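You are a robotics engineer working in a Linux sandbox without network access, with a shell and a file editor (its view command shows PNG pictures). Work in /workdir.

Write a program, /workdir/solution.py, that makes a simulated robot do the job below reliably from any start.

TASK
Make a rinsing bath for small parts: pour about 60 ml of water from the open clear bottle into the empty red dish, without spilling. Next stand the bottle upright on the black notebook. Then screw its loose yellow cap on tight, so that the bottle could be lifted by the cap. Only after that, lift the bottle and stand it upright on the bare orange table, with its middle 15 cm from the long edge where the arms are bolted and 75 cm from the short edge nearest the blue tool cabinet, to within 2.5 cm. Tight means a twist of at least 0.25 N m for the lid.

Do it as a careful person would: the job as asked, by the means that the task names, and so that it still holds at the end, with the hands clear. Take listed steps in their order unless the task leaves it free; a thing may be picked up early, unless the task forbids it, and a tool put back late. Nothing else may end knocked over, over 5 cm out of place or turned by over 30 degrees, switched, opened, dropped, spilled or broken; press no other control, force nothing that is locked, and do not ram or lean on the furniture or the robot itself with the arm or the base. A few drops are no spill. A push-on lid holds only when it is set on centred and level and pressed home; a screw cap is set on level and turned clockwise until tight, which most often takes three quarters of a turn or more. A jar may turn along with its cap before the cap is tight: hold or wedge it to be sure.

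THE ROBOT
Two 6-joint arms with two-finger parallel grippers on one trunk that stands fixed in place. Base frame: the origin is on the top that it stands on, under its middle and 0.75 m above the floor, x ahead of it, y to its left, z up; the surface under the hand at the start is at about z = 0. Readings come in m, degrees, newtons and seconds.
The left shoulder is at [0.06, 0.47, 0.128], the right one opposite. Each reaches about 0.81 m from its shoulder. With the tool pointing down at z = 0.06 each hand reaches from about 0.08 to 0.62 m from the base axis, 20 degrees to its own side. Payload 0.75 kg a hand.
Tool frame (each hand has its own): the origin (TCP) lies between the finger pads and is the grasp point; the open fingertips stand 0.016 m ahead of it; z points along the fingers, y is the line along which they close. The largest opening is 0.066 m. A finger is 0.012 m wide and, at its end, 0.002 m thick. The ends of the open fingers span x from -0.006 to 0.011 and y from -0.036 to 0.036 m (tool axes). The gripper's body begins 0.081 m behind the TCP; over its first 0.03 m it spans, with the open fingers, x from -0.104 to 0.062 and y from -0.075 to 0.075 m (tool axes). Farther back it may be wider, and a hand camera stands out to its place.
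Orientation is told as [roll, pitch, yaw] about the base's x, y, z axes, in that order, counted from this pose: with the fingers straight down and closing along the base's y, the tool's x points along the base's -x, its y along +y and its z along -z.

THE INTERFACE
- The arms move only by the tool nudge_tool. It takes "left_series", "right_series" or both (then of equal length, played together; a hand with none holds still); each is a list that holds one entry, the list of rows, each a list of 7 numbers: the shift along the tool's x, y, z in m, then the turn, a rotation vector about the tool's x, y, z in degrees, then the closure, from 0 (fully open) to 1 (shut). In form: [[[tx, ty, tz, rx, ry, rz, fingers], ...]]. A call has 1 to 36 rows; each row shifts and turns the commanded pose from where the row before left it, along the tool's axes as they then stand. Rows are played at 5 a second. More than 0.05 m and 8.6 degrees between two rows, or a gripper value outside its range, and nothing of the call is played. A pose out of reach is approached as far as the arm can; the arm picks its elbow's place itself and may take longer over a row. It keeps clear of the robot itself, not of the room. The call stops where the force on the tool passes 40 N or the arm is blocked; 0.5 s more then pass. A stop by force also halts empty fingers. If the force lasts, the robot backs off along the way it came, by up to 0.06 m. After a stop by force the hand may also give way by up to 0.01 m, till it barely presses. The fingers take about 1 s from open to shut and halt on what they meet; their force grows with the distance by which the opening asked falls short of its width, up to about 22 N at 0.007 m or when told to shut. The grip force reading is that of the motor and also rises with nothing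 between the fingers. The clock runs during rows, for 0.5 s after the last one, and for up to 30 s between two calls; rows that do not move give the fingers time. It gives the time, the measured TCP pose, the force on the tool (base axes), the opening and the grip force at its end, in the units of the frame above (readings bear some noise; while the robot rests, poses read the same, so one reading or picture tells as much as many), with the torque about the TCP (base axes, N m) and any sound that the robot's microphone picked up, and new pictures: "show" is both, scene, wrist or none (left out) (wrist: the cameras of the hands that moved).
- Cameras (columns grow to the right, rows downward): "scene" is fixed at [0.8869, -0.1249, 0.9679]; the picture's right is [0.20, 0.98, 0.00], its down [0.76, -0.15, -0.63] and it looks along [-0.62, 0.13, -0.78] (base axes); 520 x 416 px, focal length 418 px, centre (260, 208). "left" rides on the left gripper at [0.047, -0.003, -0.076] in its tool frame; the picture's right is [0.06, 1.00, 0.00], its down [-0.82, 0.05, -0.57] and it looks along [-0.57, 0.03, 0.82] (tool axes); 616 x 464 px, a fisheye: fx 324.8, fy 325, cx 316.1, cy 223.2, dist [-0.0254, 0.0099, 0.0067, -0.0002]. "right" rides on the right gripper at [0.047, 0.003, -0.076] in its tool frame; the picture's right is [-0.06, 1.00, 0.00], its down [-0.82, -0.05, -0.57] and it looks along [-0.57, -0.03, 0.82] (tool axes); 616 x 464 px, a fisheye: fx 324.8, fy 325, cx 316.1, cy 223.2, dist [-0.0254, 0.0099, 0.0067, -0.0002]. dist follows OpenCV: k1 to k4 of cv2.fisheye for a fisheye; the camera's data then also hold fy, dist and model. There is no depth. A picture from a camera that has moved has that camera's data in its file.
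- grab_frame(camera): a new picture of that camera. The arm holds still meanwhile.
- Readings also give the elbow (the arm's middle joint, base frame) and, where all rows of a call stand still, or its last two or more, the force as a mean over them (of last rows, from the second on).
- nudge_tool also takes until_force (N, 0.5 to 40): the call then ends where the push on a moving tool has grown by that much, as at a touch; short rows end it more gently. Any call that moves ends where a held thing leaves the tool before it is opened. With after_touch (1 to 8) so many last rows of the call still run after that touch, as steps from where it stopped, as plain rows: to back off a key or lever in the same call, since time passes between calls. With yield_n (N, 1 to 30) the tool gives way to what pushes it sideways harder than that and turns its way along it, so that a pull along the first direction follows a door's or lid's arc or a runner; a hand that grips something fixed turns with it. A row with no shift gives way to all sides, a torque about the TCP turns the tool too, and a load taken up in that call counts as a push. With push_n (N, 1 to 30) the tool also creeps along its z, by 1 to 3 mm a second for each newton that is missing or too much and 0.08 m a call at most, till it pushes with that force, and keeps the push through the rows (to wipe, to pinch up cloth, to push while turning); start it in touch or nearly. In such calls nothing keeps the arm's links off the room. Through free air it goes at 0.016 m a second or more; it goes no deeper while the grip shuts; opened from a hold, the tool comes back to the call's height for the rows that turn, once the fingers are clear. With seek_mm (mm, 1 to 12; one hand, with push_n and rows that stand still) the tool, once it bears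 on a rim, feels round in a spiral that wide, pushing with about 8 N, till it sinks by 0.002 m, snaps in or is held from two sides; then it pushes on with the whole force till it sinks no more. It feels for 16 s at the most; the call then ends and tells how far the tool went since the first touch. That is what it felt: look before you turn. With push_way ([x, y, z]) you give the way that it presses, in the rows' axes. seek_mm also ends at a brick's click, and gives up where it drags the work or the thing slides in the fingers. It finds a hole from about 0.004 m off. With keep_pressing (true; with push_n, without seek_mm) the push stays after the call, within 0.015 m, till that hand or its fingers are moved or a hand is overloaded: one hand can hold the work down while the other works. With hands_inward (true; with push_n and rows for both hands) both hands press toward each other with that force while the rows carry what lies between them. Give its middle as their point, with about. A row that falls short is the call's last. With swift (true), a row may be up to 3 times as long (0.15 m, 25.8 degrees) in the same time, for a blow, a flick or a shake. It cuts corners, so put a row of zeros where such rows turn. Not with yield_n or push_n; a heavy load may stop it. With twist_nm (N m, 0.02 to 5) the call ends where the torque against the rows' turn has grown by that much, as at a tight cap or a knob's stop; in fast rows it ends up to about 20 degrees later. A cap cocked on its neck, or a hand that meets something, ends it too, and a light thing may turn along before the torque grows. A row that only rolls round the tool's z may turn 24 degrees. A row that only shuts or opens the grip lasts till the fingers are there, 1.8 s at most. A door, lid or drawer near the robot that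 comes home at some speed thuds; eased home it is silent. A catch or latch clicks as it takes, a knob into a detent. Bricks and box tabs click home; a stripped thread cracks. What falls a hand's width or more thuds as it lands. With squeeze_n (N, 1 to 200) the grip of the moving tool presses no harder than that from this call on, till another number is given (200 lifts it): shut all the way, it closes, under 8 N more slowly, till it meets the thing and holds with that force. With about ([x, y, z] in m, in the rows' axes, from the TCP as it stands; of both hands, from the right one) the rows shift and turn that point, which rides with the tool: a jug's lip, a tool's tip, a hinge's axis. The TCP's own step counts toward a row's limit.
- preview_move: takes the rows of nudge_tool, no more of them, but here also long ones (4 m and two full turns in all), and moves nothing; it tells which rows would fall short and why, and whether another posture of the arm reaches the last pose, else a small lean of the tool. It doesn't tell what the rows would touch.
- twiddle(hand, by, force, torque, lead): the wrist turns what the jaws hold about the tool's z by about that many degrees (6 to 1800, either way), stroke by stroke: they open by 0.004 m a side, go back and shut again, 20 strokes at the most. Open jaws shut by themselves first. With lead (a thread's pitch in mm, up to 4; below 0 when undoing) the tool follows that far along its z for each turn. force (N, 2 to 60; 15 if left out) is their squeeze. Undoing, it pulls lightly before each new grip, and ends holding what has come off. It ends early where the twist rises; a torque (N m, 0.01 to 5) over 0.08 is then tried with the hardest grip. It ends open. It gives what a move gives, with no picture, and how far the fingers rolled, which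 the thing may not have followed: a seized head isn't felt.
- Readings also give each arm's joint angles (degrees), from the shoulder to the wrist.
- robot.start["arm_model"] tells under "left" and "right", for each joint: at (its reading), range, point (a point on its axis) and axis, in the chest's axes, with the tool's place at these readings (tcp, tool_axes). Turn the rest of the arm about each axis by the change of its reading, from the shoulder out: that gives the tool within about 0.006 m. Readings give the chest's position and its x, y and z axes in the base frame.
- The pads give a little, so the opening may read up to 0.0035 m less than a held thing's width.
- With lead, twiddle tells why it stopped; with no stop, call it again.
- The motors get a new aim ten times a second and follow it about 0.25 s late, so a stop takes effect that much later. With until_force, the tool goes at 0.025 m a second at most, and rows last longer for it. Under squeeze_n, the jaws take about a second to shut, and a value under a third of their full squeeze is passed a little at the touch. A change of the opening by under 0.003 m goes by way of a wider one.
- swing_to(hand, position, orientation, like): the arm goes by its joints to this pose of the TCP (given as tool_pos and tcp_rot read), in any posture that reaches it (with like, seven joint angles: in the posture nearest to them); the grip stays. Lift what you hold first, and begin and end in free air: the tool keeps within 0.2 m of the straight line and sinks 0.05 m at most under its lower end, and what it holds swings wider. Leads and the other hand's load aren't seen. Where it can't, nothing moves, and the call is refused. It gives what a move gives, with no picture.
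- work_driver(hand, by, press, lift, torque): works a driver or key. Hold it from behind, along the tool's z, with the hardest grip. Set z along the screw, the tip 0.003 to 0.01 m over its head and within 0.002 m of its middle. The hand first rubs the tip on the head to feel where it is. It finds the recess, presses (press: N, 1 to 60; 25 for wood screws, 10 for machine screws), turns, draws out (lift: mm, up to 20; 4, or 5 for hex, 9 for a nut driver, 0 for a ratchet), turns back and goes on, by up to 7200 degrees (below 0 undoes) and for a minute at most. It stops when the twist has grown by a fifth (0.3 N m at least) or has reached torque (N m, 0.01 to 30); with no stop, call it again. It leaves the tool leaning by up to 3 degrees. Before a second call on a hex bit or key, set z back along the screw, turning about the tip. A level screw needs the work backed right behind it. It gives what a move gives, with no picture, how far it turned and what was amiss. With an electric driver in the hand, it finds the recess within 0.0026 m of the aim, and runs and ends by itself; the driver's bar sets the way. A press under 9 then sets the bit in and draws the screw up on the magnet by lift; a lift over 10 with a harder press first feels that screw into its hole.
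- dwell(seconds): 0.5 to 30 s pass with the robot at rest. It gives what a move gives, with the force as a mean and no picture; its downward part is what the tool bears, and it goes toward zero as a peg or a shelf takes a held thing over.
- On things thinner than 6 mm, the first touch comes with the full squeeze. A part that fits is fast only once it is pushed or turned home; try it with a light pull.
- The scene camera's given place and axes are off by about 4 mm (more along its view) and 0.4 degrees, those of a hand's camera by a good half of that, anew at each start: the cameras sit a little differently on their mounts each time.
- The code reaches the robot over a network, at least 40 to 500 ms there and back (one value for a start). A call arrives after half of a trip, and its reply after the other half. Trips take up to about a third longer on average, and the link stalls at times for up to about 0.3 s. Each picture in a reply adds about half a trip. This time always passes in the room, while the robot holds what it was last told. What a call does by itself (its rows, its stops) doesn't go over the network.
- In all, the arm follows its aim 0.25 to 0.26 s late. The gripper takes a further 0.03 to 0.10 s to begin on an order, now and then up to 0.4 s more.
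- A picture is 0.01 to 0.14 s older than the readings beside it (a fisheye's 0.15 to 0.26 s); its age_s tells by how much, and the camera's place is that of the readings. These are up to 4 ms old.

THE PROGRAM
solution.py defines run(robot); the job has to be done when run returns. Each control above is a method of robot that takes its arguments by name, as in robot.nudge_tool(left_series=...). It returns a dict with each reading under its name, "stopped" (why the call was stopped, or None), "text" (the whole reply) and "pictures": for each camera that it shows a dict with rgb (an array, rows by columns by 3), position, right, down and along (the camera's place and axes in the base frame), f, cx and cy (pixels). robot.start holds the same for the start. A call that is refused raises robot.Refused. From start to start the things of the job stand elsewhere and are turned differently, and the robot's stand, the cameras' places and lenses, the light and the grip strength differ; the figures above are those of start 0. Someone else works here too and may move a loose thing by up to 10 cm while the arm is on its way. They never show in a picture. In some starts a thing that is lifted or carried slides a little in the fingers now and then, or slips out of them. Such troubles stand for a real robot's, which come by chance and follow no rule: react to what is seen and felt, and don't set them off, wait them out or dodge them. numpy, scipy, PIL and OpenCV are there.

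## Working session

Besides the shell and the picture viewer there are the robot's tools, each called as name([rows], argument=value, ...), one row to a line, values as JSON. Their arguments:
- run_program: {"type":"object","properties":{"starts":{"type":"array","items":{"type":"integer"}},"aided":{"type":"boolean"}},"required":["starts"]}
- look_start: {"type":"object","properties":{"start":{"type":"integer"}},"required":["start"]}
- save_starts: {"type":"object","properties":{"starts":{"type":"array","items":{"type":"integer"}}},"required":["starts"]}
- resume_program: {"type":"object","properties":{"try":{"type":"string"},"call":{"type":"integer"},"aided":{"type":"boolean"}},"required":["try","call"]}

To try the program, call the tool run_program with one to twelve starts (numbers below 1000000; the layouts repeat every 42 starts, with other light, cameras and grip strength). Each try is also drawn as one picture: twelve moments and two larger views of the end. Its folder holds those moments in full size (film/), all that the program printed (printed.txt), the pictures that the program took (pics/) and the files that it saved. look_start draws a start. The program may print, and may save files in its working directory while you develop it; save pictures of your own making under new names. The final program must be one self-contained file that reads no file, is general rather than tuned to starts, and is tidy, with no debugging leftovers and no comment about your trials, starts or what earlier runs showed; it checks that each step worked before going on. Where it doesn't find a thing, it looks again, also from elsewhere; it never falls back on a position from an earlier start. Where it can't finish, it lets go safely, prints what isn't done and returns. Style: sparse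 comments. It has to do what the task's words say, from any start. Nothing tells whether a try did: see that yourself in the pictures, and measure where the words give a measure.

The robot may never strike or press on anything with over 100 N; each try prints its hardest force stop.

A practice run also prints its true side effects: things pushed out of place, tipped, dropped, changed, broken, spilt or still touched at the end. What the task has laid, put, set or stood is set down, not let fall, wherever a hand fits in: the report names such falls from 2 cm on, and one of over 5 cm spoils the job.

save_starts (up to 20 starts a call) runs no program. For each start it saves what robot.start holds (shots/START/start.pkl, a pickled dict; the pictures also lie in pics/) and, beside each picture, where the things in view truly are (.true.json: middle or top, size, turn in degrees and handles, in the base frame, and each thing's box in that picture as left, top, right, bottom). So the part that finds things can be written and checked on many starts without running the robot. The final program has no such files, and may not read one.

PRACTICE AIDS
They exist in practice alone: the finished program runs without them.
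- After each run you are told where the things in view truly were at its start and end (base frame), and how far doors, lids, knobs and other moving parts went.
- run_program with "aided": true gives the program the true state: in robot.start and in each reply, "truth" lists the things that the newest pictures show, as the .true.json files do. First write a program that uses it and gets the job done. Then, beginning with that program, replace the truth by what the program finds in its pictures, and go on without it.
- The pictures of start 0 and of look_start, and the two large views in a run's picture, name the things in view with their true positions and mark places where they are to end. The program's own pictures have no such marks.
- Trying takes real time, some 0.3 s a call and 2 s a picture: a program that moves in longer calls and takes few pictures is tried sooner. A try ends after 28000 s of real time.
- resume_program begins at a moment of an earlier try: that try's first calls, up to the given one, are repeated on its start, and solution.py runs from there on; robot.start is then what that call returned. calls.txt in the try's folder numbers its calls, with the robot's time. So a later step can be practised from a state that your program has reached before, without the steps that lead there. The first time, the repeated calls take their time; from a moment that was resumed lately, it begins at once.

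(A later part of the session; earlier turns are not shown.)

```bash
cd /workdir && cat src/f_job.py
```

```text
# ---------------------------------------------------------------- the job

VOLUME = 60.0
FROM_LONG_EDGE, FROM_SHORT_EDGE = 0.15, 0.75
TIGHT = 0.25

# Places of the hand for looking: distance and bearing from the shoulder, height, pitch and roll.
LOOKOUTS = [(0.22, 15, 0.33, 103, 0), (0.2, 35, 0.29, 105, 0), (0.33, 25, 0.33, 90, -140), (0.28, 55, 0.35, 100, -60),
            (0.24, 75, 0.33, 100, 60), (0.22, 82, 0.35, 100, 0), (0.2, 100, 0.37, 100, 0)]
CORNER_LOOKOUTS = [(0.33, -95, 0.33, 100, 0), (0.34, -88, 0.28, 92, 0)]
SENTRY = np.array([0.2, -0.07, 0.3])  # where the left hand looks on from, above the bottle's height
LANE = 0.175  # lower down it comes in along this x, between the pole and the rover
TRAVEL_HEIGHT, CARRY_HEIGHT = 0.3, 0.095
GRIP_HEIGHT, GRIP_PITCH = 0.078, 20.0  # at the water's centre of mass, so that the bottle does not swing in the fingers
CAP_GRIP = 0.0185
RIM_ABOVE_RING, SEAT_ABOVE_RING = 0.0095, 0.0035


class Job:
    def __init__(self, robot):
        self.arm, self.eye = Arm(robot, 'right'), Arm(robot, 'left')
        self.places, self.sighted, self.sentry, self.goal = {}, {}, None, None
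        self.held, self.taken_from = None, None
        self.hold, self.cap_in_hand = None, None
        self.capped = False

    # ---- looking

    def lookout(self, radius, heading, z, down, roll):
        arm = self.arm
        return np.minimum(arm.facing(arm.polar(radius, heading, z), down, roll), arm.range[:, 1] + arm.offset - 2)

    def overlook(self, point):
        arm = self.arm
        far = norm(flat(point - arm.shoulder))
        radius = np.clip(far, 0.2, 0.3)
        down = min(np.degrees(np.arctan2(0.33 - point[2], far - radius)) + 10, 105)
        return self.lookout(radius, bearing(point - arm.shoulder), 0.33, down, 0)

    def look_from(self, q):
        self.arm.follow(self.arm.arc(q))
        return self.arm.look()

    def locate(self, name):
        tag('locate ' + name)  #D
        find, middle, _ = THINGS[name]
        near = self.places.get(name, middle)[:3]
        for q in [self.overlook(near)] + [self.lookout(*place) for place in LOOKOUTS]:
            found = find(self.look_from(q), near, 0.2)
            if found is not None and norm(found[:3] - near) > 0.03:
                found = find(self.look_from(self.overlook(found[:3])), found[:3], 0.03)
            if found is not None:
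                self.places[name] = found
                return found
        raise Failed(f'the {name} is not to be seen')

    def pinpoint(self, fit, guess, rolls):
        """Place of a thing under the hand, from pictures at several rolls. Also trues up the camera's mount."""
        arm, rows, sides = self.arm, [], []
        for angle in rolls:
            arm.follow(arm.roll(angle))
            view = self.look()
            found = fit(view, guess)
            if found is None:
                raise Failed('a thing under the hand went out of sight')
            across = np.linalg.svd((found - view.c)[None])[2][1:]
            rows.append(np.c_[across, -across @ arm.R[:, 1]])
            sides.append(across @ view.c)
        x, misfit = np.linalg.lstsq(np.vstack(rows), np.concatenate(sides), rcond=None)[:2]
        note('pinpoint', x, np.sqrt(misfit))  #D
        if misfit[0] > 0.002 ** 2 or abs(x[2] - guess[2]) > 0.015:
            raise Failed('the pictures of a thing under the hand disagree')
        arm.mount = (arm.mount[0] + [0, x[3], 0], arm.mount[1])
        return x[:3]

    def look(self):
        arm = self.arm
        view = arm.look()
        if self.held == 'cap':
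            view.hide(arm.p + (self.cap_in_hand + CAP * [1.04, 1.04, -1]) @ arm.R.T)
        return view

    def survey(self):
        tag('survey')  #D
        arm, shots = self.arm, []
        for place in CORNER_LOOKOUTS[:1] + LOOKOUTS:
            arm.follow(arm.arc(self.lookout(*place)))
            shots.append(arm.picture())
        self.places = calibrate(arm, shots[1:])
        long = self.table_edge(shots[-2], LOOKOUTS[:3:-1], arm.shoulder + [-0.17, 0.25, 0], 180)
        short = self.table_edge(shots[0], CORNER_LOOKOUTS[::-1], arm.shoulder + [0, -0.5, 0], -90)
        self.goal = np.linalg.solve([long[1], short[1], UP],
                                    [long[0] @ long[1] - FROM_LONG_EDGE, short[0] @ short[1] - FROM_SHORT_EDGE, 0])
        note('goal', self.goal)  #D

    def table_edge(self, shot, lookouts, near, facing):
        edge = find_table_edge(View(shot[0], *self.arm.camera(shot[1])), flat(near), facing)
        for place in lookouts:
            edge = edge or find_table_edge(self.look_from(self.lookout(*place)), flat(near), facing)
        if edge is None:
            raise Failed('an edge of the table is not to be seen')
        return edge

    # ---- the left hand's camera, which sees what the carried bottle hides from the right one

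    def move_eye(self, q):
        eye = self.eye
        if np.abs(eye.goal - q).max() > 0.1:
            folded = [np.r_[b[0], eye.home[1:]] for a, b in ((eye.goal, q), (q, eye.goal)) if abs(a[0] - eye.home[0]) < 20]
            eye.follow(eye.arc(*folded, q))

    def sight(self, *names):
        """Find things, and note how they look from the sentry's place, to tell later whether they have been moved."""
        for name in names:
            self.locate(name)
        tag('sight')  #D
        self.arm.follow(self.arm.arc(self.arm.home))
        ahead = np.mean([self.places[name][:3] for name in names], 0) - SENTRY
        down = np.degrees(np.arctan2(-ahead[2], norm(ahead[:2]))) + 11
        self.sentry = self.eye.solve(SENTRY, tool_axes(bearing(ahead), down), self.eye.home)
        self.move_eye(self.sentry)
        view = self.eye.look()
        self.sighted = {name: THINGS[name][0](view, self.places[name][:3], 0.06) for name in names}
        note('sighted', {n: None if f is None else (f - self.places[n]).round(3) for n, f in self.sighted.items()})  #D
        self.move_eye(self.eye.home)

    def has_moved(self, name):
        before = self.sighted[name]
        if before is None:
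            return False
        self.move_eye(self.sentry)
        now = THINGS[name][0](self.eye.look(), before[:3], 0.12)
        if now is None:
            raise Failed(f'the {name} is not where it was seen')
        note('moved', name, (now - before).round(3))  #D
        if norm((now - before)[:2]) < 0.015:
            return False
        self.places[name] = self.places[name] + (now - before) * [1, 1, 0, 0, 0, 1]
        self.sighted[name] = now
        return True

    def watch(self, dish):
        eye = self.eye
        for down, distance in ((50, 0.22), (44, 0.24), (38, 0.26), (36, 0.28), (36, 0.31), (36, 0.35), (36, 0.4)):
            heading = -np.degrees(np.arccos(np.clip((dish[0] - LANE) / distance, -0.8, 0.8)))
            R = tool_axes(heading, down)
            q = eye.solve(dish - way(heading) * distance + UP * 0.58 * distance - R @ eye.mount[0], R, eye.home)
            if eye.margin(q) > 4:
                break
        self.move_eye(q)

    def gauge(self, near):
        """The dish's middle as the left hand sees it, and the water in it."""
        view = self.eye.look()
        rim = find_dish(view, near, 0.06, 0.03)
        if rim is None:
            raise Failed('the dish is not to be seen from the left hand')
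        return rim[:3], water_in(view, rim)

    # ---- the open bottle

    def swing(self, p, R, swing=3.0):
        """Carry the bottle to a pose, keeping it away from the arm's own shoulder."""
        arm = self.arm
        p0, R0 = arm.aim
        middle = (p0 + p) / 2
        out = flat(middle - arm.shoulder)
        if norm(p - p0) > 0.1 and norm(out) < 0.22:
            middle += out * (0.22 / norm(out) - 1)
        arm.follow(arm.line([(middle, R0 @ turn(turn_of(R0.T @ R) / 2)), (p, R)], 0.015, swing))

    def see_hold(self):
        """Look how the bottle sits in the fingers. False if it has slid too far to be tilted."""
        arm = self.arm
        if arm.width < 0.045:
            raise Failed('the bottle has slipped out of the fingers')
        self.hold = find_hold(arm.look(), arm.p, arm.R) or self.hold
        height, depth, pitch = self.hold
        return height < GRIP_HEIGHT + 0.018 and depth < 0.01 and abs(pitch - GRIP_PITCH) < 18

    def upright(self, foot):
        """The tool's pose with the held bottle upright on a point."""
        height, depth, pitch = self.hold
        heading = bearing(self.arm.pose(self.arm.sideways(foot + UP * height, pitch))[1][:, 2])
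        return foot + UP * height - way(heading) * depth, tool_axes(heading, pitch)

    def take_bottle(self):
        arm = self.arm
        foot = self.find_bottle() - UP * RING_HEIGHT
        tag('take bottle')  #D
        grasp = arm.sideways(foot + UP * GRIP_HEIGHT, GRIP_PITCH)
        R = arm.pose(grasp)[1]
        heading = bearing(R[:, 2])
        arm.follow(arm.arc(arm.solve(foot - way(heading) * 0.1 + UP * 0.29, tool_axes(heading, 30), grasp)))
        for back, trust in ((0.08, 0.0), (0.0, 0.5)):
            arm.go(foot - way(heading) * back + UP * (RING_HEIGHT - R[2] @ arm.mount[0]), R, step=0.015)
            arm.settle()
            ring = find_ring_from_side(arm.look(), foot + UP * RING_HEIGHT)
            if ring is None:
                raise Failed('the bottle is not where it was seen')
            foot = foot + flat(ring - foot) - way(heading) * (1 - trust) * (way(heading) @ (ring - foot))
        arm.go(foot + UP * 0.15, step=0.008)
        arm.settle()
        arm.go(foot + UP * GRIP_HEIGHT, step=0.006)
        arm.settle(1, 0.003)
        arm.grip(1)
        if not 0.055 < arm.width < 0.0645:
            raise Failed('the fingers did not close on the bottle')
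        self.held, self.taken_from, self.hold = 'bottle', foot, (GRIP_HEIGHT, 0.0, GRIP_PITCH)
        self.see_hold()  #D
        arm.go(foot + UP * (GRIP_HEIGHT + 0.03), step=0.005)
        arm.go(flat(foot) + UP * (GRIP_HEIGHT + CARRY_HEIGHT), step=0.01)
        if not self.see_hold() or self.hold[0] > GRIP_HEIGHT + 0.01:
            raise Failed('the bottle has slid in the fingers')

    def find_bottle(self):
        return self.locate('bottle')

    def raise_bottle(self):
        arm = self.arm
        heading = bearing(arm.aim[1][:, 1]) - 90
        self.swing(flat(arm.aim[0]) + UP * (self.hold[0] + CARRY_HEIGHT), tool_axes(heading, self.hold[2]))
        self.see_hold()

    def bring_bottle(self, foot):
        self.swing(*self.upright(flat(foot) + UP * CARRY_HEIGHT))
        self.see_hold()
        self.arm.go(*self.upright(foot + UP * 0.04), step=0.01, swing=3)
        self.arm.settle()

    def stand_bottle(self, foot):
        arm = self.arm
        self.see_hold()
        arm.go(*self.upright(foot + UP * 0.02), step=0.006, swing=2)
        if not arm.touch_down(0.06):
            raise Failed('the bottle met nothing to stand on')
        arm.go(arm.aim[0] + UP * 0.004)
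        self.places['bottle'] = foot + UP * RING_HEIGHT
        self.let_go()

    def let_go(self):
        """Open the hand, and take it up and away from what stands between or under its fingers."""
        arm = self.arm
        if arm.closure:
            arm.grip(0)
        self.held = None
        p, R = arm.aim
        if R[2, 2] > -0.95 and p[2] < RING_HEIGHT:
            heading = bearing(R[:, 2])
            arm.go(p - R[:, 2] * 0.06, step=0.008)
            arm.go(flat(p) - way(heading) * 0.09 + UP * TRAVEL_HEIGHT, tool_axes(heading, 35))
        elif p[2] < 0.15:
            arm.go(p + UP * 0.03, step=0.008)
            arm.follow(arm.arc(arm.facing(flat(p) + UP * 0.17), arm.facing(flat(p) + UP * TRAVEL_HEIGHT)))
        elif p[2] < TRAVEL_HEIGHT - 0.02:
            arm.go(flat(p) + UP * (TRAVEL_HEIGHT - 0.015), step=0.01)

    # ---- pouring

    def tilt(self, *tilts, swing=3.0):
        """Tilt the bottle with its mouth over the dish and its foot clear of the table."""
        dish, (height, depth, pitch) = self.places['dish'][:3], self.hold
        heading = bearing(dish - self.arm.shoulder) + 75
        spot = flat(dish) - way(heading) * (BOTTLE_HEIGHT - height + 0.015)
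        for tilt in tilts:
            z = 0.098 + depth + height * max(np.cos(np.radians(tilt)) - 0.2, 0) * 1.25
            self.swing(spot + UP * z, tool_axes(heading, pitch + tilt), swing)

    def pour(self):
        arm = self.arm
        self.sight('notebook', 'dish')
        self.take_bottle()
        tag('pour')  #D
        self.tilt(15, 45)
        while self.has_moved('dish'):
            self.tilt(45)
        self.tilt(66)
        arm.settle()
        self.watch(self.places['dish'][:3])
        first, volume = self.gauge(self.places['dish'][:3])
        tilt, before = 78.0, self.hold
        while volume < VOLUME - 5:
            if not self.see_hold():
                raise Failed('the bottle has slid in the fingers')
            if tilt > 105:
                raise Failed('no water comes')
            if np.all(np.abs(np.subtract(self.hold, before)) < [0.005, 0.005, 5]):
                self.hold = before
            else:
                tilt, before = min(tilt, 78.0), self.hold
            self.tilt(tilt, swing=2)
            arm.wait(3)
            note('TILT', tilt)  #D
            self.tilt(tilt - 7, swing=2)
            arm.wait(4)
            middle, volume = self.gauge(first)
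            note('VOLUME', round(volume, 1))  #D
            if norm(middle - first) > 0.015:
                raise Failed('the dish has moved')
            tilt += 2.0 if volume < 8 else np.clip((VOLUME - 5 - volume) / 20, 0.1, 2)
        self.volume = volume  #D
        self.raise_bottle()

    # ---- the notebook

    def spot_on_notebook(self):
        """A point well inside its cover, as far from the rover and as easy to reach as may be."""
        book = self.places['notebook']
        spots = placed(book, grid([0, 0, 0], [0.008, 0.028, 0], 0.004))
        crowded = np.maximum(spots[:, 1] - self.goal[1] + 0.07, 0)
        far = np.maximum(norm((spots - self.arm.shoulder)[:, :2]) - 0.42, 0)
        return spots[np.argmin(crowded + far + 0.3 * norm(spots - book[:3]))]

    def stand_on_notebook(self):
        if not self.held:
            self.sight('notebook')
            self.take_bottle()
        tag('notebook')  #D
        self.move_eye(self.sentry)
        self.bring_bottle(self.spot_on_notebook())
        while self.has_moved('notebook'):
            self.raise_bottle()
            self.bring_bottle(self.spot_on_notebook())
        self.stand_bottle(self.spot_on_notebook())
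        self.move_eye(self.eye.home)
        if not self.on_notebook():
            raise Failed('the bottle is not well on the notebook')

    def on_notebook(self):
        ring, book = self.find_bottle(), self.places['notebook']
        note('on book', (ring - book[:3]) @ Rz(book[5]))  #D
        return np.all(np.abs((ring - book[:3]) @ Rz(book[5]))[:2] < BOOK_HALF - 0.025)

    # ---- the cap

    def take_cap(self):
        arm = self.arm
        cap = self.locate('cap')
        tag('take cap')  #D
        arm.follow(arm.arc(arm.facing(cap + UP * 0.25), arm.facing(cap + UP * 0.15), arm.facing(cap + UP * 0.07)))
        arm.settle(1, 0.004)
        cap = find_cap(arm.look(), cap, 0.03)
        if cap is None:
            raise Failed('the cap is not where it was seen')
        cap = self.pinpoint(fit_cap, cap, (70, -70, 0))
        arm.go(cap + UP * (CAP_GRIP + 0.015), step=0.015)
        for _ in range(3):
            arm.steer(cap + UP * CAP_GRIP)
            cap = fit_cap(arm.look(), cap, (0, 1))
            if cap is None:
                raise Failed('the cap is not where it was seen')
            self.cap_in_hand = (cap - arm.p) @ arm.R
            note('cap in hand', self.cap_in_hand)  #D
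            if norm(self.cap_in_hand[:2]) < 0.0009:
                break
        arm.grip(1)
        if not 0.027 < arm.width < 0.034:
            raise Failed('the fingers did not close on the cap')
        self.held, self.taken_from = 'cap', cap
        arm.look()  #D
        arm.go(cap + UP * 0.06, step=0.008)
        arm.follow(arm.arc(arm.facing(cap + UP * 0.17), arm.facing(flat(cap) + UP * TRAVEL_HEIGHT)))
        arm.look()  #D
        if arm.width < 0.027:
            raise Failed('the cap has slipped out of the fingers')

    def seat_cap(self):
        arm, ring = self.arm, self.places['bottle']
        tag('seat cap')  #D
        hover = UP * (0.045 + CAP_GRIP)
        arm.follow(arm.arc(arm.facing(ring + hover, roll=80)))
        arm.settle(1, 0.004)
        ring = find_ring(self.look(), ring, 0.03)
        if ring is None:
            raise Failed('the bottle is not where it was seen')
        arm.go(ring + hover)
        ring = self.places['bottle'] = self.pinpoint(fit_ring, ring, (80, -40, -160))
        self.cap_in_hand[1] = 0
        for _ in range(4):
            for _ in range(3):
                arm.steer(ring + UP * (RIM_ABOVE_RING + 0.005) - arm.R @ self.cap_in_hand)
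                seen = fit_ring(self.look(), ring, (0, 1), 5)
                ring = ring if seen is None else seen
                note('off', np.round((ring - arm.p - arm.R @ self.cap_in_hand) @ arm.R * 1000, 2))  #D
                if norm(flat(ring - arm.p - arm.R @ self.cap_in_hand)) < 0.0006:
                    break
            arm.touch_down(0.02, 0.0015)
            arm.look()  #D
            note('HEIGHT', np.round((arm.p + arm.R @ self.cap_in_hand - ring) * 1000, 1))  #D
            if (arm.p + arm.R @ self.cap_in_hand - ring)[2] < (RIM_ABOVE_RING + SEAT_ABOVE_RING) / 2:
                return
            arm.go(arm.aim[0] + UP * 0.02, step=0.005)
        raise Failed('the cap does not go over the neck')

    def run_cap_down(self):
        arm = self.arm
        tag('screw')  #D
        arm.lean(14)
        for angle in range(-130, 171, 30):
            arm.follow(arm.roll(angle, 5))
            if arm.twist > 0.15:
                break
            if angle in (-70, 20, 110): arm.look()  #D
        arm.look()  #D
        self.places['cap'] = arm.p + arm.R @ self.cap_in_hand
        note('HEIGHT', np.round((self.places['cap'] - self.places['bottle']) * 1000, 1))  #D
        arm.lean(-18)
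        arm.grip(0.25)
        self.held, self.capped = None, True

    def centre_over_cap(self, height, roll):
        arm, cap = self.arm, self.places['cap']
        arm.go(flat(arm.aim[0]) + UP * max(arm.aim[0][2], cap[2] + 0.043), step=0.008)
        arm.follow(arm.arc(arm.facing(cap + UP * 0.043, roll=roll), swing=8))
        for first in (True, False, False, False):
            cap = find_cap(arm.look(), cap, 0.024 if first else 0.003, True)
            if cap is None:
                raise Failed('the cap is not to be seen on the bottle')
            self.places['cap'] = cap
            if not first and norm(flat(cap - arm.p)) < 0.001:
                break
            arm.steer(cap + UP * height)

    def tighten(self):
        """Turn the cap with the fingertips pressed on its top: the same push holds the bottle on the notebook."""
        tag('tighten')  #D
        arm = self.arm
        self.centre_over_cap(CAP_HEIGHT + FINGERTIP + 0.006, -170)
        arm.grip(0.65)
        idle = []
        for angle in (-165, -160, -155):
            arm.follow(arm.roll(angle, 3))
            idle.append(arm.twist)
        if not arm.touch_down(0.018):
            raise Failed('the fingers did not meet the cap')
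        arm.look()  #D
        push, twist = 22, 0.0
        free = arm.lean(push)
        while free and arm.goal[5] < 145 and push < 45 and twist < TIGHT + 0.07:
            free = arm.play(arm.roll(arm.goal[5] + 24, 3))
            twist = arm.twist - np.mean(idle)
            note('TWIST', push, round(twist, 3))  #D
            arm.look()  #D
            if free and 0.11 < twist < TIGHT + 0.07:
                more = np.clip((TIGHT + 0.09 - twist) * 60, 2, 6)
                push, free = push + more, arm.lean(more)
        arm.resync()
        arm.go(arm.p + UP * 0.012, step=0.004)
        arm.grip(0.25)
        arm.look()  #D
        self.twist = twist  #D
        if twist < TIGHT + 0.03:
            raise Failed('the cap is not tight')

    def close(self):
        if not self.capped:
            self.take_cap()
            self.seat_cap()
            self.run_cap_down()
        self.tighten()

    # ---- the closed bottle

    def carry(self):
        tag('carry')  #D
        arm = self.arm
        self.centre_over_cap(0.035, 0)
        cap = self.places['cap']
        arm.go(cap + UP * 0.005, step=0.006)
        arm.grip(1)
        if not 0.027 < arm.width < 0.035:
            raise Failed('the fingers did not close on the cap')
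        hang = RING_HEIGHT + 0.005
        self.held, self.taken_from = 'closed bottle', cap
        arm.look()  #D
        arm.go(flat(cap) + UP * (hang + 0.08), step=0.006)
        arm.look()  #D
        over = self.goal + UP * (hang + 0.08)
        self.swing(over, arm.pose(arm.facing(over))[1])
        arm.settle()
        arm.look()  #D
        self.set_down(self.goal + UP * hang)
        self.places['cap'] = self.goal + UP * RING_HEIGHT
        cap = find_cap(self.look_from(self.overlook(self.places['cap'])), self.places['cap'], 0.06, True)
        note('END', cap, self.goal)  #D
        if cap is None or norm(flat(cap - self.goal)) > 0.012:
            raise Failed('the bottle is not at its place')

    def set_down(self, p):
        """Lower what hangs from the fingers, which comes to stand when the tool is at about p."""
        arm = self.arm
        arm.go(p + UP * 0.018, step=0.008)
        if not arm.touch_down(0.04):
            raise Failed(f'the {self.held} met nothing to stand on')
        arm.go(arm.aim[0] + UP * 0.004)
        self.let_go()

    # ---- after a mishap

    def recover(self):
        """Put back what the hand still holds, and take both hands clear."""
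        tag('recover')  #D
        arm = self.arm
        if self.held:
            arm.grip(1)
        if self.held == 'bottle' and arm.width > 0.045:
            self.raise_bottle()
            self.move_eye(self.eye.home)
            self.bring_bottle(self.taken_from)
            self.stand_bottle(self.taken_from)
        elif self.held == 'cap' and arm.width > 0.02:
            cap = self.taken_from
            arm.go(flat(arm.aim[0]) + UP * TRAVEL_HEIGHT, step=0.01)
            arm.follow(arm.arc(*(arm.facing(cap + UP * z) for z in (TRAVEL_HEIGHT, 0.17, 0.07))))
            self.set_down(cap + UP * CAP_GRIP)
        elif self.held == 'closed bottle' and arm.width > 0.02:
            self.set_down(flat(arm.aim[0]) + UP * (RING_HEIGHT + BOOK_TOP))
        else:
            self.let_go()
        self.move_eye(self.eye.home)


def run(robot):
    job = Job(robot)
    steps = [('look over the table', job.survey),
             ('pour the water into the dish', job.pour),
             ('stand the bottle on the notebook', job.stand_on_notebook),
             ('screw the cap on tight', job.close),
             ('stand the bottle at its place on the table', job.carry)]
    troubles = []
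    while steps and len(troubles) < 5:
        try:
            steps[0][1]()
            steps, troubles = steps[1:], []
        except (Failed, robot.Refused) as trouble:
            troubles.append(trouble)
            print('*', TAG[0], trouble); note('FAILED', trouble); job.arm.look()  #D
            if len(troubles) > 2: break  #D
            try:
                job.recover()
            except (Failed, robot.Refused) as trouble:
                troubles.append(trouble)
                print('**', TAG[0], trouble); note('FAILED', trouble)  #D
    if steps:
        print(f"Not done: {'; '.join(what for what, _ in steps)} ({troubles[-1]}).")
    else:
        job.arm.play(job.arm.arc(job.arm.home))
        print('ok', round(job.volume), round(job.twist, 2))  #D
```

```bash
cd /workdir && cat src/c_view.py src/d_find.py src/e_calib.py
```

```text
# ---------------------------------------------------------------- pictures

OPEN_FINGERS = np.array([[(0, 232), (218, 140), (228, 200), (160, 464), (0, 464)],
                         [(616, 222), (400, 134), (394, 196), (462, 464), (616, 464)]])
HALF_SHUT_FINGERS = np.array([[(0, 255), (255, 148), (264, 195), (235, 464), (0, 464)],
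                              [(616, 245), (365, 143), (358, 192), (388, 464), (616, 464)]])


class View:
    """A hand camera's picture, with the camera's place c and axes R."""

    def __init__(self, picture, c, R, width=OPEN):
        self.img = picture['rgb'].astype(np.float32)
        self.c, self.R = c, R
        self.f = np.array([picture['f'], picture['fy']])
        self.middle = np.array([picture['cx'], picture['cy']])
        self.dist = np.r_[picture['dist'][::-1], 1.0]
        self.clear = np.zeros(self.img.shape[:2], np.float32)
        self.clear[3:-3, 3:-3] = 1
        cv2.fillPoly(self.clear, np.int32(HALF_SHUT_FINGERS + (OPEN_FINGERS - HALF_SHUT_FINGERS) * (2 * width / OPEN - 1)), 0)

    def hide(self, points):
        """Leave out what lies behind a convex thing."""
        cv2.fillConvexPoly(self.clear, cv2.convexHull(np.int32(self.project(points))), 0)
        return self

    def project(self, points):
        X = (points - self.c) @ self.R
        r = np.hypot(X[..., 0], X[..., 1]) + 1e-12
        t = np.arctan2(r, X[..., 2])
        return X[..., :2] * (t * np.polyval(self.dist, np.minimum(t * t, 2)) / r)[..., None] * self.f + self.middle

    def scale(self, point):
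        """Pixels per metre at a point."""
        return self.f[0] / norm(point - self.c)

    def red(self):
        r, g, b = cv2.split(self.img + 6)
        return np.minimum(r - g, r - 2 * g + b) / (r + g + b)

    def yellow(self):
        r, g, b = cv2.split(self.img + 8)
        return np.clip((np.minimum(g, 1.1 * r) * 2 - r - b) / (r + g + b), -0.05, 1)

    def grey(self):
        r, _, b = cv2.split(blur(self.img, 1) + 5)
        return -np.abs(np.log(b / r) + 0.05)


def sample(img, uv):
    points = np.float32(uv).reshape(-1, 2)
    padded = np.vstack([points, np.zeros((-len(points) % 1000, 2), np.float32)]).reshape(-1, 1000, 2)
    values = cv2.remap(img, padded, None, cv2.INTER_LINEAR, borderMode=cv2.BORDER_REPLICATE)
    return values.reshape(-1, *img.shape[2:])[:len(points)].reshape(uv.shape[:-1] + img.shape[2:])


def blur(img, sigma):
    return cv2.GaussianBlur(img, (0, 0), sigma)


def silhouette(view, centre, points, n=72):
    """Points along the outline of a convex thing, as offsets from its centre."""
    rays = centre + points - view.c
    axes = np.linalg.svd((centre - view.c)[None])[2]
    plane = rays @ axes[1:].T / (rays @ axes[0])[:, None]
    hull = cv2.convexHull(np.float32(plane * 1000), returnPoints=False)[:, 0]
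    hull = np.r_[hull, hull[0]]
    length = np.r_[0, np.cumsum(norm(np.diff(plane[hull], axis=0)))]
    at = (np.arange(n) + 0.5) / n * length[-1]
    return np.stack([np.interp(at, length, points[hull, k]) for k in range(3)], 1)


def outward(uv):
    normal = (np.roll(uv, -1, 0) - np.roll(uv, 1, 0))[:, ::-1] * [1, -1]
    normal /= norm(normal)[:, None] + 1e-9
    return normal * np.sign(((uv - uv.mean(0)) * normal).sum())


def summit(t, score):
    """Place and height of each row's highest peak."""
    i = np.clip(np.argmax(score, 1), 1, len(t) - 2)
    a, b, c = (score[np.arange(len(score)), i + k] for k in (-1, 0, 1))
    shift = np.clip(0.5 * (a - c) / np.minimum(a - 2 * b + c, -1e-9), -1, 1)
    return t[i] + (t[1] - t[0]) * shift, b * ((b >= a) & (b >= c))


def trace(view, feature, uv, reach, ridge):
    """Where a feature falls off (or peaks) across a closed curve of the picture."""
    normal = outward(uv)
    t = np.arange(-reach, reach + 0.1, 0.5)
    lines = uv[:, None] + t[:, None] * normal[:, None]
    along = (normal[:, ::-1] * [1, -1])[:, None]
    profile = sum(sample(feature, lines + k * along) for k in (-1, 0, 1)) / 3
    score = gaussian_filter1d(profile, 1.6, axis=1, order=0 if ridge else 1, mode='nearest')
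    shift, strength = summit(t, score if ridge else -2 * score)
    return uv + shift[:, None] * normal, normal, strength, sample(view.clear, lines).min(1) > 0.5


def placed(pose, points):
    return pose[:3] + points @ turn(pose[3:]).T


def fit_curve(view, feature, curve, pose, free, reach, least, ridge=False, use=None):
    """Refine the free parts of a pose so that a curve lies on the picture's edges.

    Gives the pose, the share of the curve in sight, and the share of that which fits."""
    pose, free = np.array(pose, float), list(free)
    for reach in (reach, (reach + 3) / 2, 3.5, 3):
        points = curve(pose) if callable(curve) else curve
        found, normal, strength, seen = trace(view, feature, view.project(placed(pose, points)), reach, ridge)
        if use is not None:
            seen &= use(placed(pose, points))
        good = seen & (strength > least)
        if good.sum() < 12:
            return pose, seen.mean(), 0.0

        def miss(x):
            trial = pose.copy()
            trial[free] = x
            return ((view.project(placed(trial, points)) - found) * normal).sum(1)[good]

        pose[free] = robust_fit(miss, pose[free], reach / 5)
    return pose, seen.mean(), (np.abs(miss(pose[free])) < 1.2).sum() / seen.sum()


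def search(view, feature, centres, inside, outside=None):
    """The centre at which a feature is highest on some points, against others round them."""
    def mean(points):
        uv = view.project(centres[:, None] + points)
        clear = sample(view.clear, uv)
        return (sample(feature, uv) * clear).sum(1) / (clear.sum(1) + 1e-6), clear.mean(1)

    score, clear = mean(inside)
    if outside is not None:
        around, clear_around = mean(outside)
        score, clear = score - around, np.minimum(clear, clear_around + 0.1)
    score = np.where(clear > 0.55, score * np.minimum(clear + 0.2, 1), -1)
    best = np.argmax(score)
    return centres[best], score[best]


# ---------------------------------------------------------------- finding things

DISH_RADIUS, DISH_TOP = 0.064, 0.041
CAP_RADIUS, CAP_HEIGHT = 0.0157, 0.013
RING_RADIUS, BAR_LENGTH, RING_HEIGHT, BOTTLE_HEIGHT = 0.015, 0.0312, 0.2035, 0.213
LABEL_MIDDLE, LABEL_HALF = 0.09, 0.03
BOOK_HALF, BOOK_TOP, BOOK_THICK = np.array([0.0525, 0.074]), 0.019, 0.011
CAP = np.vstack([circle(r, z) for r, z in ((0.0157, 0), (0.0157, 0.0113), (0.0152, 0.0125), (0.014, 0.013))])


def fit_dish(view, pose, free=range(5), reach=12):
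    pose, seen, fits = fit_curve(view, view.img[..., 0] - view.img[..., 1], circle(DISH_RADIUS), pose, free, reach, 3)
    note('    dish', pose, round(seen, 2), round(fits, 2))  #D
    return pose if seen > 0.55 and fits > 0.7 else None


def find_dish(view, near, half, rise=0.0):
    """Pose of the dish's rim."""
    centres = grid(near, [half, half, rise], 0.006)
    inside = np.vstack([circle(0.055, n=16), circle(0.03, n=6)])
    centre, score = search(view, blur(np.clip(view.red(), 0, 0.3), 2), centres, inside, circle(0.078, 0.004, 16))
    note('    dish search', centre, round(score, 2))  #D
    if score < 0.1:
        return None
    centre, _ = search(view, blur(view.img[..., 0] - view.img[..., 1], 1.5), grid(centre, [0.03, 0.03, rise], 0.003),
                       circle(DISH_RADIUS - 0.004, n=24), circle(DISH_RADIUS + 0.005, n=24))
    return fit_dish(view, np.r_[centre, 0, 0, 0], reach=8)


def water_in(view, rim):
    """Millilitres in the dish, from where the water's edge stands on its far wall."""
    angles = np.radians(bearing(rim[:3] - view.c) + np.linspace(-50, 50, 101))[:, None]
    z = np.arange(-0.0308, -0.008, 0.0002)
    radius = 0.0625 + 0.26 * z
    wall = np.stack([radius * np.cos(angles), radius * np.sin(angles), z + 0 * angles], -1)
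    rise = gaussian_filter1d(np.median(sample(view.red(), view.project(placed(rim, wall))), 0), 4, order=1)
    level, strength = summit(z, rise[None])
    note('    water', np.round(level * 1000, 2), np.round(strength * 1000, 2))  #D
    return (level[0] + 0.0311) * 1e4 if strength[0] > 0.0037 else 0.0


def fit_cap(view, centre, free=range(3), reach=8):
    pose, seen, fits = fit_curve(view, view.yellow(), lambda pose: silhouette(view, pose[:3], CAP),
                                 np.r_[centre, 0, 0, 0], free, reach, 0.006)
    note('    cap', pose[:3], round(seen, 2), round(fits, 2))  #D
    return pose[:3] if seen > 0.6 and fits > 0.65 else None


def fit_cap_top(view, centre):
    """The cap on the bottle, by the upper part of its outline."""
    pose, seen, fits = fit_curve(view, view.yellow(), lambda pose: silhouette(view, pose[:3], CAP),
                                 np.r_[centre, 0, 0, 0], (0, 1), 10, 0.006, use=lambda p: p[:, 2] > centre[2] + 0.002)
    note('    cap top', pose[:3], round(seen, 2), round(fits, 2))  #D
    return pose[:3] if seen > 0.3 and fits > 0.45 else None


def find_cap(view, near, half, on_bottle=False):
    """Middle of the cap's underside."""
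    inside = np.vstack([circle(0.012, 0.011, 10), circle(0.005, 0.011, 3)])
    yellow, (r, g, b) = view.yellow(), cv2.split(view.img)
    table = np.median(np.r_[0.04, yellow[(r > 1.15 * g) & (g > 1.3 * b) & (r < 1.6 * g) & (view.clear > 0)]])
    centre, score = search(view, blur(np.clip(yellow - table, 0, 0.1), 1), grid(near, [half, half, 0], 0.003), inside,
                           circle(0.026, 0.007, 12))
    note('    cap search', centre, round(score, 2))  #D
    if score < 0.04:
        return None
    return fit_cap_top(view, centre) if on_bottle else fit_cap(view, centre, (0, 1))


def ring_band(view, centre):
    """How much yellower each pixel is than its surroundings, for bands as thin as the ring."""
    size = 2 * int(0.004 * view.scale(centre) + 1.5) + 1
    return cv2.morphologyEx(blur(view.yellow(), max(0.8, size / 12)), cv2.MORPH_TOPHAT,
                            cv2.getStructuringElement(cv2.MORPH_ELLIPSE, (size, size)))


def near_side(view, centre, points):
    """Which points of the ring are not behind the neck."""
    return (points - centre) @ (view.c - centre) > -0.3 * RING_RADIUS * norm(view.c - centre)


def fit_ring(view, centre, free=range(3), reach=8, tilt=np.zeros(3)):
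    pose, seen, fits = fit_curve(view, ring_band(view, centre), circle(RING_RADIUS), np.r_[centre, tilt], free,
                                 reach, 0.025, True, lambda points: near_side(view, centre, points))
    note('    ring', pose[:3], round(seen, 2), round(fits, 2))  #D
    return pose[:3] if seen > 0.3 and fits > 0.6 else None


def find_ring(view, near, half, rise=0.0, free=(0, 1)):
    """Middle of the yellow ring on the bottle's neck."""
    band = np.minimum(ring_band(view, near), 0.1)
    centre, score = search(view, band, grid(near, [half, half, rise], 0.002), circle(RING_RADIUS, n=20),
                           circle(RING_RADIUS + 0.006, n=12))
    note('    ring search', centre, round(score, 3))  #D
    return fit_ring(view, centre, free, 5) if score > 0.025 else None


def find_ring_from_side(view, near):
    """Middle of the ring from about its own height, where it shows as a bar."""
    r, g, b = cv2.split(view.img)
    side = way(bearing(near - view.c) + 90)
    across, up = np.arange(-0.04, 0.04, 0.00025), np.arange(-0.016, 0.016, 0.00025)
    gold = sample(np.minimum(r, 1.3 * g) - b, view.project(near + across[:, None] * side + up[:, None, None] * UP))
    bar = cv2.morphologyEx(blur(gold, 2), cv2.MORPH_TOPHAT, np.ones((41, 1)))
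    row, column = np.unravel_index(np.argmax(cv2.blur(bar, (110, 9))), bar.shape)
    slope = gaussian_filter1d(bar[max(row - 6, 0):row + 7].mean(0), 3, order=1)
    ends, strength = summit(across, np.array([slope * (across < across[column] - 0.008),
                                              -slope * (across > across[column] + 0.008)]))
    ring = view.c + (near + ends.mean() * side + up[row] * UP - view.c) * BAR_LENGTH / (ends[1] - ends[0])
    note('    ring side', ring, (ring - near) @ Rz(bearing(near - view.c)) * 1000, strength.round(1))  #D
    return ring if strength.min() > 2 and norm(ring - near) < 0.025 else None


class Label:
    """Follows the print on a held bottle's label, to tell how the bottle sits in the fingers.

    A hold is the grip's height on the bottle, how far the bottle's axis is ahead of it, and the tool's pitch to it."""
    HEIGHTS, ANGLES = np.arange(-0.085, 0.065, 0.0005), np.radians(np.arange(118, 243, 2))

    def __init__(self, view, p, R, hold):
        rows = np.flatnonzero(np.abs(self.HEIGHTS + hold[0] - LABEL_MIDDLE) < LABEL_HALF)
        self.print = self.unroll(view, p, R, *hold[1:])[rows, 6:-6]
        self.foot = hold[0] + self.HEIGHTS[rows[0]]

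    def unroll(self, view, p, R, depth, pitch):
        x, y, z = np.broadcast_arrays(0.031 * np.cos(self.ANGLES) + depth, 0.031 * np.sin(self.ANGLES), self.HEIGHTS[:, None])
        uv = view.project(p + np.stack([x, y, z], -1) @ tool_axes(0, pitch) @ R.T)
        strip = np.log(sample(view.img, uv)[..., 0] + 10)
        return np.float32(np.tanh((blur(strip, 1.2) - blur(strip, 4)) / 0.15) * (uv[..., 1] > 2))

    def hold(self, view, p, R):
        def match(depth, pitch):
            likeness = cv2.matchTemplate(self.unroll(view, p, R, depth, pitch), self.print, cv2.TM_CCORR).max(1)
            return likeness.max() / (self.print ** 2).sum(), self.foot - self.HEIGHTS[np.argmax(likeness)], depth, pitch

        best = 0, 0, 0.0, 35.0
        for depth_step, pitch_step, n in ((0.003, 5.0, 7), (0.001, 1.0, 5)):
            best = max(match(best[2] + i * depth_step, best[3] + j * pitch_step)
                       for i in range(-4, 5) for j in range(-n, n + 1))
        note('    hold', round(best[0], 2), 'height', round(best[1] * 1000, 1), 'depth', round(best[2] * 1000, 1), 'pitch', best[3])  #D
        return best[1:] if best[0] > 0.4 else None


def rectangle(half, z=0.0, n=6):
    corners = np.array([(1, 1), (-1, 1), (-1, -1), (1, -1), (1, 1)]) * half
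    at = np.arange(4 * n) / n
    return np.stack([np.interp(at, range(5), corners[:, 0]), np.interp(at, range(5), corners[:, 1]), 0 * at + z], 1)


def fit_book(view, pose):
    box = np.vstack([rectangle(BOOK_HALF, z, 1) for z in (0, -BOOK_THICK)])

    def outline(pose):
        R = turn(pose[3:])
        return silhouette(view, pose[:3], box @ R.T) @ R

    pose, seen, fits = fit_curve(view, view.grey(), outline, pose, (0, 1, 5), 12, 0.03)
    note('    book', pose, round(seen, 2), round(fits, 2))  #D
    return pose if seen > 0.5 and fits > 0.4 else None


def find_book(view, near, half):
    """Pose of the notebook's cover."""
    grey = blur(np.clip(view.grey(), -0.5, -0.2), 2)
    inside = np.vstack([rectangle(BOOK_HALF - 0.01, n=4), rectangle(BOOK_HALF / 2, n=1)])
    outside, centres = rectangle(BOOK_HALF + 0.018, n=4), grid(near, [half, half, 0], 0.008)
    (centre, score), yaw = max(((search(view, grey, centres, inside @ Rz(a).T, outside @ Rz(a).T), a)
                                for a in range(0, 180, 12)), key=lambda found: found[0][1])
    note('    book search', centre, yaw, round(score, 2))  #D
    return fit_book(view, np.r_[centre, 0, 0, yaw]) if score > 0.2 else None



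def find_table_edge(view, near, facing):
    """A point on the edge that faces a bearing, and its normal. The top is yellower than the floor."""
    r, g, b = cv2.split(blur(view.img, 1) + 4)
    orange = cv2.erode(np.float32((r > 1.1 * g) & (g > 1.25 * b) & (g > 0.5 * np.median(g)) & (view.clear > 0)),
                       np.ones((9, 9)))
    across, along, lines = np.arange(-0.13, 0.13, 0.001), np.arange(-0.12, 0.12, 0.003), []
    for a in facing + np.arange(-6, 6.1, 0.5):
        uv = view.project(near + along[:, None, None] * way(a + 90) + across[:, None] * way(a))
        fall = -gaussian_filter1d(sample(np.log(g / r), uv), 2.5, axis=1, order=1, mode='nearest')
        score = (np.clip(fall, -0.02, 0.02) * sample(orange, uv)).mean(0)
        lines.append((score.max(), near + way(a) * across[np.argmax(score)], way(a)))
    score, point, normal = max(lines, key=lambda line: line[0])
    note('    edge', round(score, 4), point, round(bearing(normal), 1))  #D
    return (point, normal) if score > 0.003 else None

# ---------------------------------------------------------------- survey

# Each thing's finder, with the middle and half width of the part of the table that is searched for it.
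THINGS = {
    'dish': (find_dish, np.array([0.27, -0.35, DISH_TOP]), 0.24),
    'cap': (find_cap, np.array([0.12, -0.28, 0.0]), 0.2),
    'notebook': (find_book, np.array([0.4, -0.32, BOOK_TOP]), 0.22),
    'bottle': (find_ring, np.array([0.08, -0.18, RING_HEIGHT]), 0.2),
}
JOINT_DOUBT = np.array([0.7, 0.7, 4, 4, 4])


def calibrate(arm, shots):
    """Find the joint offsets and camera mount with which all pictures agree. Gives the things' places."""
    places = {}
    for _ in range(2):
        sightings = []
        for picture, q in shots:
            view = View(picture, *arm.camera(q))
            for name, (find, middle, half) in THINGS.items():
                found = find(view, places[name], 0.12) if name in places else find(view, middle, half)
                if found is not None:
                    sightings.append((name, q, found[:3], (found[:3] - view.c) @ view.R))
        names = sorted({s[0] for s in sightings})
        if len(sightings) < 5:
            raise Failed('too little of the table is to be seen')

        def misfit(x):
            arm.offset, arm.lift = np.r_[0, x[:5] * JOINT_DOUBT], x[5] * 0.003
            arm.mount = (arm.read_mount[0] + x[6:9] * 0.0015, arm.read_mount[1] @ turn(x[9:12] * 0.2))
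            places.update({name: np.r_[xy / 100, THINGS[name][1][2]] for name, xy in zip(names, x[12:].reshape(-1, 2))})
            errors = []
            for name, q, _, measured in sightings:
                c, R = arm.camera(q)
                expected = (places[name] - c) @ R
                error = (expected / norm(expected) - measured / norm(measured)) / 0.004
                error = np.r_[error, (name == 'dish') * (norm(expected) / norm(measured) - 1) / 0.006]
                errors.append(error / (1 + error @ error / 9) ** 0.4)
            return np.concatenate([x[:12]] + errors)

        guess = [np.median([s[2][:2] for s in sightings if s[0] == name], 0) * 100 for name in names]
        r = misfit(least_squares(misfit, np.concatenate([np.zeros(12)] + guess), max_nfev=40).x)  #D
        #R misfit(least_squares(misfit, np.concatenate([np.zeros(12)] + guess), max_nfev=40).x)
        note('calib', arm.offset.round(2), round(arm.lift, 4), r[6:12].round(1), [(s[0][0], round(float(e), 1)) for s, e in zip(sightings, norm(r[12:].reshape(-1, 4)))], places)  #D
    arm.read(arm.reply)
    arm.goal = arm.sent - arm.trim + arm.offset
    return places
```

```bash
cd /workdir && ls dev runs && cat dev/build.py dev/ed.py dev/n.sh dev/lab.py dev/pics.py dev/dry.py
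```

```text
dev:
build.py
cam.py
crop.py
d1.py
d2.py
d3.py
d4.py
d5.py
d6.py
dry.py
e1.py
e2.py
e3.py
e4.py
e5.py
e6.py
e7.py
e8.py
e9.py
ed.py
exp1.py
exp10.py
exp11.py
exp12.py
exp13.py
exp14.py
exp2.py
exp3.py
exp4.py
exp5.py
exp6.py
exp7.py
exp8.py
exp9.py
f_job_v1.txt
feas.py
g1.py
gt.pkl
gt.py
gt2.py
gt3.py
gt4.pkl
gt4.py
gt5.py
h1.py
h2.py
k0.py
lab.py
lib0.py
lib1.py
lib2.py
n.sh
notes.sh
pics.py
prof.py
reach.py
sh.py
sheet.py
sheet0.png
sheet1.png
sheet2.png
sheet3.png
t1.py
t2.py
t3.py
tab.py
torque.py
v.png
v0.py
v2.png
x0.py

runs:
002_start1
005_start0
006_start0
006_start42
006_start84
007_start16
007_start2
007_start38
008_start0
009_start0
010_start0
011_start0
012_start0
013_start0
014_start0
015_start0
016_start0
017_start0
018_start0
019_start0
020_start0
021_start1
021_start13
021_start20
021_start28
021_start33
021_start37
021_start4
021_start7
022_start0
022_start13
022_start5
023_start0
023_start5
024_start0
024_start1
024_start7
025_start0
025_start13
025_start5
025_start7
import sys,glob,re
files=sorted(glob.glob('/workdir/src/*.py')); extra=[a for a in sys.argv[1:] if a.endswith('.py')]
s=''.join(open(f).read() for f in files+extra)
if 'final' in sys.argv:
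    s='\n'.join(re.sub(r'#R ','',l) for l in s.split('\n') if not l.rstrip().endswith('#D'))
    s=re.sub(r'\n{4,}','\n\n\n',s); s=re.sub(r'\n{3,}( +\S)',r'\n\n\1',s); s=re.sub(r'\n\n(# -{20})',r'\n\n\n\1',s); s=re.sub(r'\n{4,}','\n\n\n',s); s=s.rstrip()+'\n'
compile(s,'solution.py','exec'); open('/workdir/solution.py','w').write(s); print(len(s.split('\n')),'lines')
def sub(f,a,b):
    f='/workdir/'+f; s=open(f).read(); assert s.count(a)>=1,(f,a); open(f,'w').write(s.replace(a,b,1))
#!/bin/bash
# n.sh run from to : notes without the motion lines
sed -n "/== $2/,/== ${3:-zzzz}/p" /workdir/runs/$1/notes.txt | grep -v "^  \. " | sed "s/'bottle', /b/; s/'lid', /l/; s/  pic /P/" | cut -c1-${4:-130}
import pickle,sys,glob,numpy as np,cv2,time
sys.path.insert(0,'/workdir/dev')
from sh import tile,zoom
exec(''.join(open(f).read() for f in sorted(glob.glob('/workdir/src/*.py'))))
def picR(pic): return Rotation.from_matrix(np.array([pic['right'],pic['down'],pic['along']],float).T).as_matrix()
def rawview(pic,op=True): return View(pic,np.array(pic['position'],float),picR(pic))
def oldview(e,op=True):
    pic=e['pic']; d=e['d']; p=np.array(d['right_tool_pos']); R=Rotation.from_euler('xyz',d['right_tcp_rot'],degrees=True).as_matrix()@np.diag([-1.,1,-1])
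    return View(pic,e['p']+e['R']@(R.T@(np.array(pic['position'])-p)),e['R']@R.T@picR(pic),d['right_width'])
def draw(v,curves,s=3,pad=15):
    uv=np.vstack([v.project(c) for c in curves]); x0,y0=np.maximum(uv.min(0).astype(int)-pad,0); x1,y1=uv.max(0).astype(int)+pad
    im=zoom(v.img.astype(np.uint8),x0,y0,x1,y1,s)
    for k,c in enumerate(curves):
        for p in (v.project(c)-[x0,y0]+0.5)*s-0.5: cv2.circle(im,(int(round(p[0])),int(round(p[1]))),1,[(0,255,0),(0,255,255),(255,255,255),(255,0,255)][k%4],-1)
    return im
def load(path):
    out=[]
    with open(path,'rb') as f:
        while True:
            try: out.append(pickle.load(f))
            except EOFError: return out
def note(*a):
    if VERB: print(*a)
VERB=False
import lab as _lab
def verbose(v=True):
    global VERB; VERB=v
class Fake:
    def __init__(s,start): s.start=start
def start_of(n): return pickle.load(open(f'/workdir/shots/{n}/start.pkl','rb'))
def logview(e): return View(e['pic'],*e['cam'],e.get('width',0.066))
def truth_of(L): return {t['name']:t for e in L for t in (e['truth'] or [])}
"""pics.py run_dir(s) -t tag -i idx,idx -s scale -c cols -z x0,y0,x1,y1"""
from lab import *
import argparse
P=argparse.ArgumentParser(); P.add_argument('dirs',nargs='+'); P.add_argument('-t'); P.add_argument('-i'); P.add_argument('-s',type=float,default=0.5); P.add_argument('-c',type=int,default=4); P.add_argument('-z'); P.add_argument('--side'); A=P.parse_args()
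ims=[];lb=[]
for d in A.dirs:
    L=list(enumerate(load(f'runs/{d}/log.pkl')))
    if A.t: L=[e for e in L if e[1]['tag'] in A.t.split(',')]
    if A.side: L=[e for e in L if e[1]['side']==A.side]
    if A.i: L=[L[int(i)] for i in A.i.split(',') if -len(L)<=int(i)<len(L)]
    for i,e in L:
        z=[int(x) for x in A.z.split(',')] if A.z else [0,0,616,464]
        ims.append(zoom(e['pic']['rgb'],*z,A.s)); lb.append(f"{d.split('start')[1]}:{i} {e['tag']}")
tile(ims,A.c,labels=lb)
from lab import *
import lab,json,types
G=lab.__dict__
def layout(n):
    T={}
    for f in glob.glob(f'shots/{n}/pics/*.true.json'):
        d=json.load(open(f))
        for t in (d if isinstance(d,list) else d.get('things',d)): T[t['name']]=t
    sh=np.r_[np.array(T['rear port wheel']['centre'][:2])-[0.404,-0.09],0] if 'rear port wheel' in T else np.array([-0.05,0.05,0])
    return dict(sh=sh,bottle=np.r_[T['water bottle']['centre'][:2],RING_HEIGHT],cap=np.array([0.08,-0.3,0])+sh,dish=np.r_[T['red parts dish']['centre'][:2],DISH_TOP,0,0,0],notebook=np.r_[T['notebook']['centre'][:2],BOOK_TOP,0,0,T['notebook']['yaw']])
def hand_pts(w):
    P=[[x,y,z] for x in np.linspace(-0.104,0.062,5) for y in np.linspace(-0.075,0.075,5) for z in (-0.081,-0.111)]
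    for u in np.linspace(0,1,5):
        P+=[[x,s*(w/2+0.003+u*(0.072-w/2)),0.016-u*0.097] for s in (-1,1) for x in (-0.006-0.02*u,0.011+0.02*u)]
    P+=[[0.04*np.cos(a),0.04*np.sin(a),z] for a in range(6) for z in (-0.15,-0.2)]
    return np.array(P)
def cyl(P,c,r,z0,z1):
    dr=norm(P[:,:2]-c[:2])-r; dz=np.maximum(z0-P[:,2],P[:,2]-z1)
    return np.where((dr>0)&(dz>0),np.hypot(dr,dz),np.maximum(dr,dz)).min()
W={};LOG=[]
def play(s,path,**o):
    for q in path:
        s.goal=s.q=s.sent=q; s.p,s.R=s.pose(q); s.width=0.066*(1-s.closure); s.twist=0.4 if TAG[0]=='tighten' and W.get('lean') else 0
        if s.closure==1: s.width=0.06 if s.R[2,2]>-0.5 or J.held=='bottle' else 0.0305
        P=s.p+hand_pts(s.width)@s.R.T; B=None
        if s.side=='right' and J.held=='bottle': B=s.p+np.vstack([circle(r,z-GRIP_HEIGHT,12) for r,z in ((0.032,0),(0.032,0.05),(0.032,0.1),(0.03,0.145),(0.013,0.213))])@tool_axes(0,GRIP_PITCH)@s.R.T
        if s.side=='right' and J.held=='closed bottle': B=s.p+np.vstack([circle(r,z-0.2085,12) for r,z in ((0.032,0),(0.032,0.05),(0.032,0.1),(0.03,0.145))])
        A=P if B is None else np.vstack([P,B])
        wc=np.array([0.404,-0.09,0.178])+W['sh']
        d=dict(margin=s.margin(q)/100,q5=abs(q[4])/100,pole=cyl(A,np.zeros(3),0.018,0,2),wheel=cyl((A-wc)[:,[1,2,0]],np.zeros(3),0.115,-0.045,0.045),dish=cyl(A,W['dish'],0.064,0,0.041),
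           base=min(cyl(A,s.shoulder,0.11,0,0.03),cyl(A,s.shoulder,0.05,0,0.17)))
        if B is None and J.held not in ('cap','bottle'): d['bottle']=min(cyl(P[:50],W['bottle'],0.032,0,W['bottle'][2]+0.01),0.02+cyl(P[50:],W['bottle'],0.015,0,W['bottle'][2]+0.01))
        if B is not None and TAG[0]=='pour': d['floor']=B[:,2].min()
        if s.side=='right': W['A']=np.vstack([A,s.p-s.R[:,2]*0.2]); 
        else: W['E']=P
        if 'A' in W and 'E' in W: d['hands']=norm(W['A'][:,None]-W['E'][None]).min()
        LOG.append((s.side[0]+' '+TAG[0],d))
    return True
Arm.play=play; Arm.wait=lambda s,t:None
class V:
    def hide(s,p): return s
Arm.look=lambda s:V(); Arm.picture=lambda s:(None,s.q)
def td(s,depth,step=0.002):
    s.go(s.aim[0]-UP*min(depth/2,0.025))
    if TAG[0]=='notebook': W['bottle']=np.r_[s.p[:2],RING_HEIGHT+BOOK_TOP]
    if TAG[0]=='seat cap': s.go(s.aim[0]-UP*0.002)
    if TAG[0]=='carry': W['bottle']=np.r_[s.p[:2],RING_HEIGHT]
    return True
Arm.touch_down=td
def lean(s,n): W['lean']=TAG[0]=='tighten'; return True
Arm.lean=lean
G['calibrate']=lambda arm,shots:{k:W[k][:3].copy() for k in THINGS}
for k in THINGS: THINGS[k]=((lambda k:lambda *a,**kw:W[k].copy())(k),)+THINGS[k][1:]
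G['find_ring_from_side']=G['find_ring']=G['fit_ring']=THINGS['bottle'][0]; G['fit_cap']=THINGS['cap'][0]; G['find_cap']=lambda v,near,half,on=False: near if on else W['cap'].copy(); G['find_hold']=lambda *a:(GRIP_HEIGHT,0.0,GRIP_PITCH); G['find_dish']=lambda *a:W['dish'].copy(); G['find_book']=THINGS['notebook'][0]
G['fit_cap_top']=lambda v,c:c
def water(v,r): W['ml']=W.get('ml',-15)+15; return W['ml']
G['water_in']=water
Job.table_edge=lambda s,shot,l,near,f:((np.array([-0.1,-1,0])+W['sh']),way(f))
def pin(s,fit,g,rolls):
    for a in rolls: s.arm.follow(s.arm.roll(a))
    return g
Job.pinpoint=pin
oi=Job.__init__
def init(s,r):
    global J; J=s; oi(s,r)
Job.__init__=init
Fake.Refused=type('Refused',(Exception,),{})
worst={}
for n in range(42):
    W.clear(); W.update(layout(n)); LOG.clear(); run(Fake(start_of(n)))
    for t,d in LOG:
        for k,v in d.items():
            if v<worst.setdefault(t,{}).get(k,(9,))[0]: worst[t][k]=(v,n)
for t,d in worst.items(): print(f'{t:18s}',' '.join(f'{k} {v*100:.1f}({n})' for k,(v,n) in d.items()))
```

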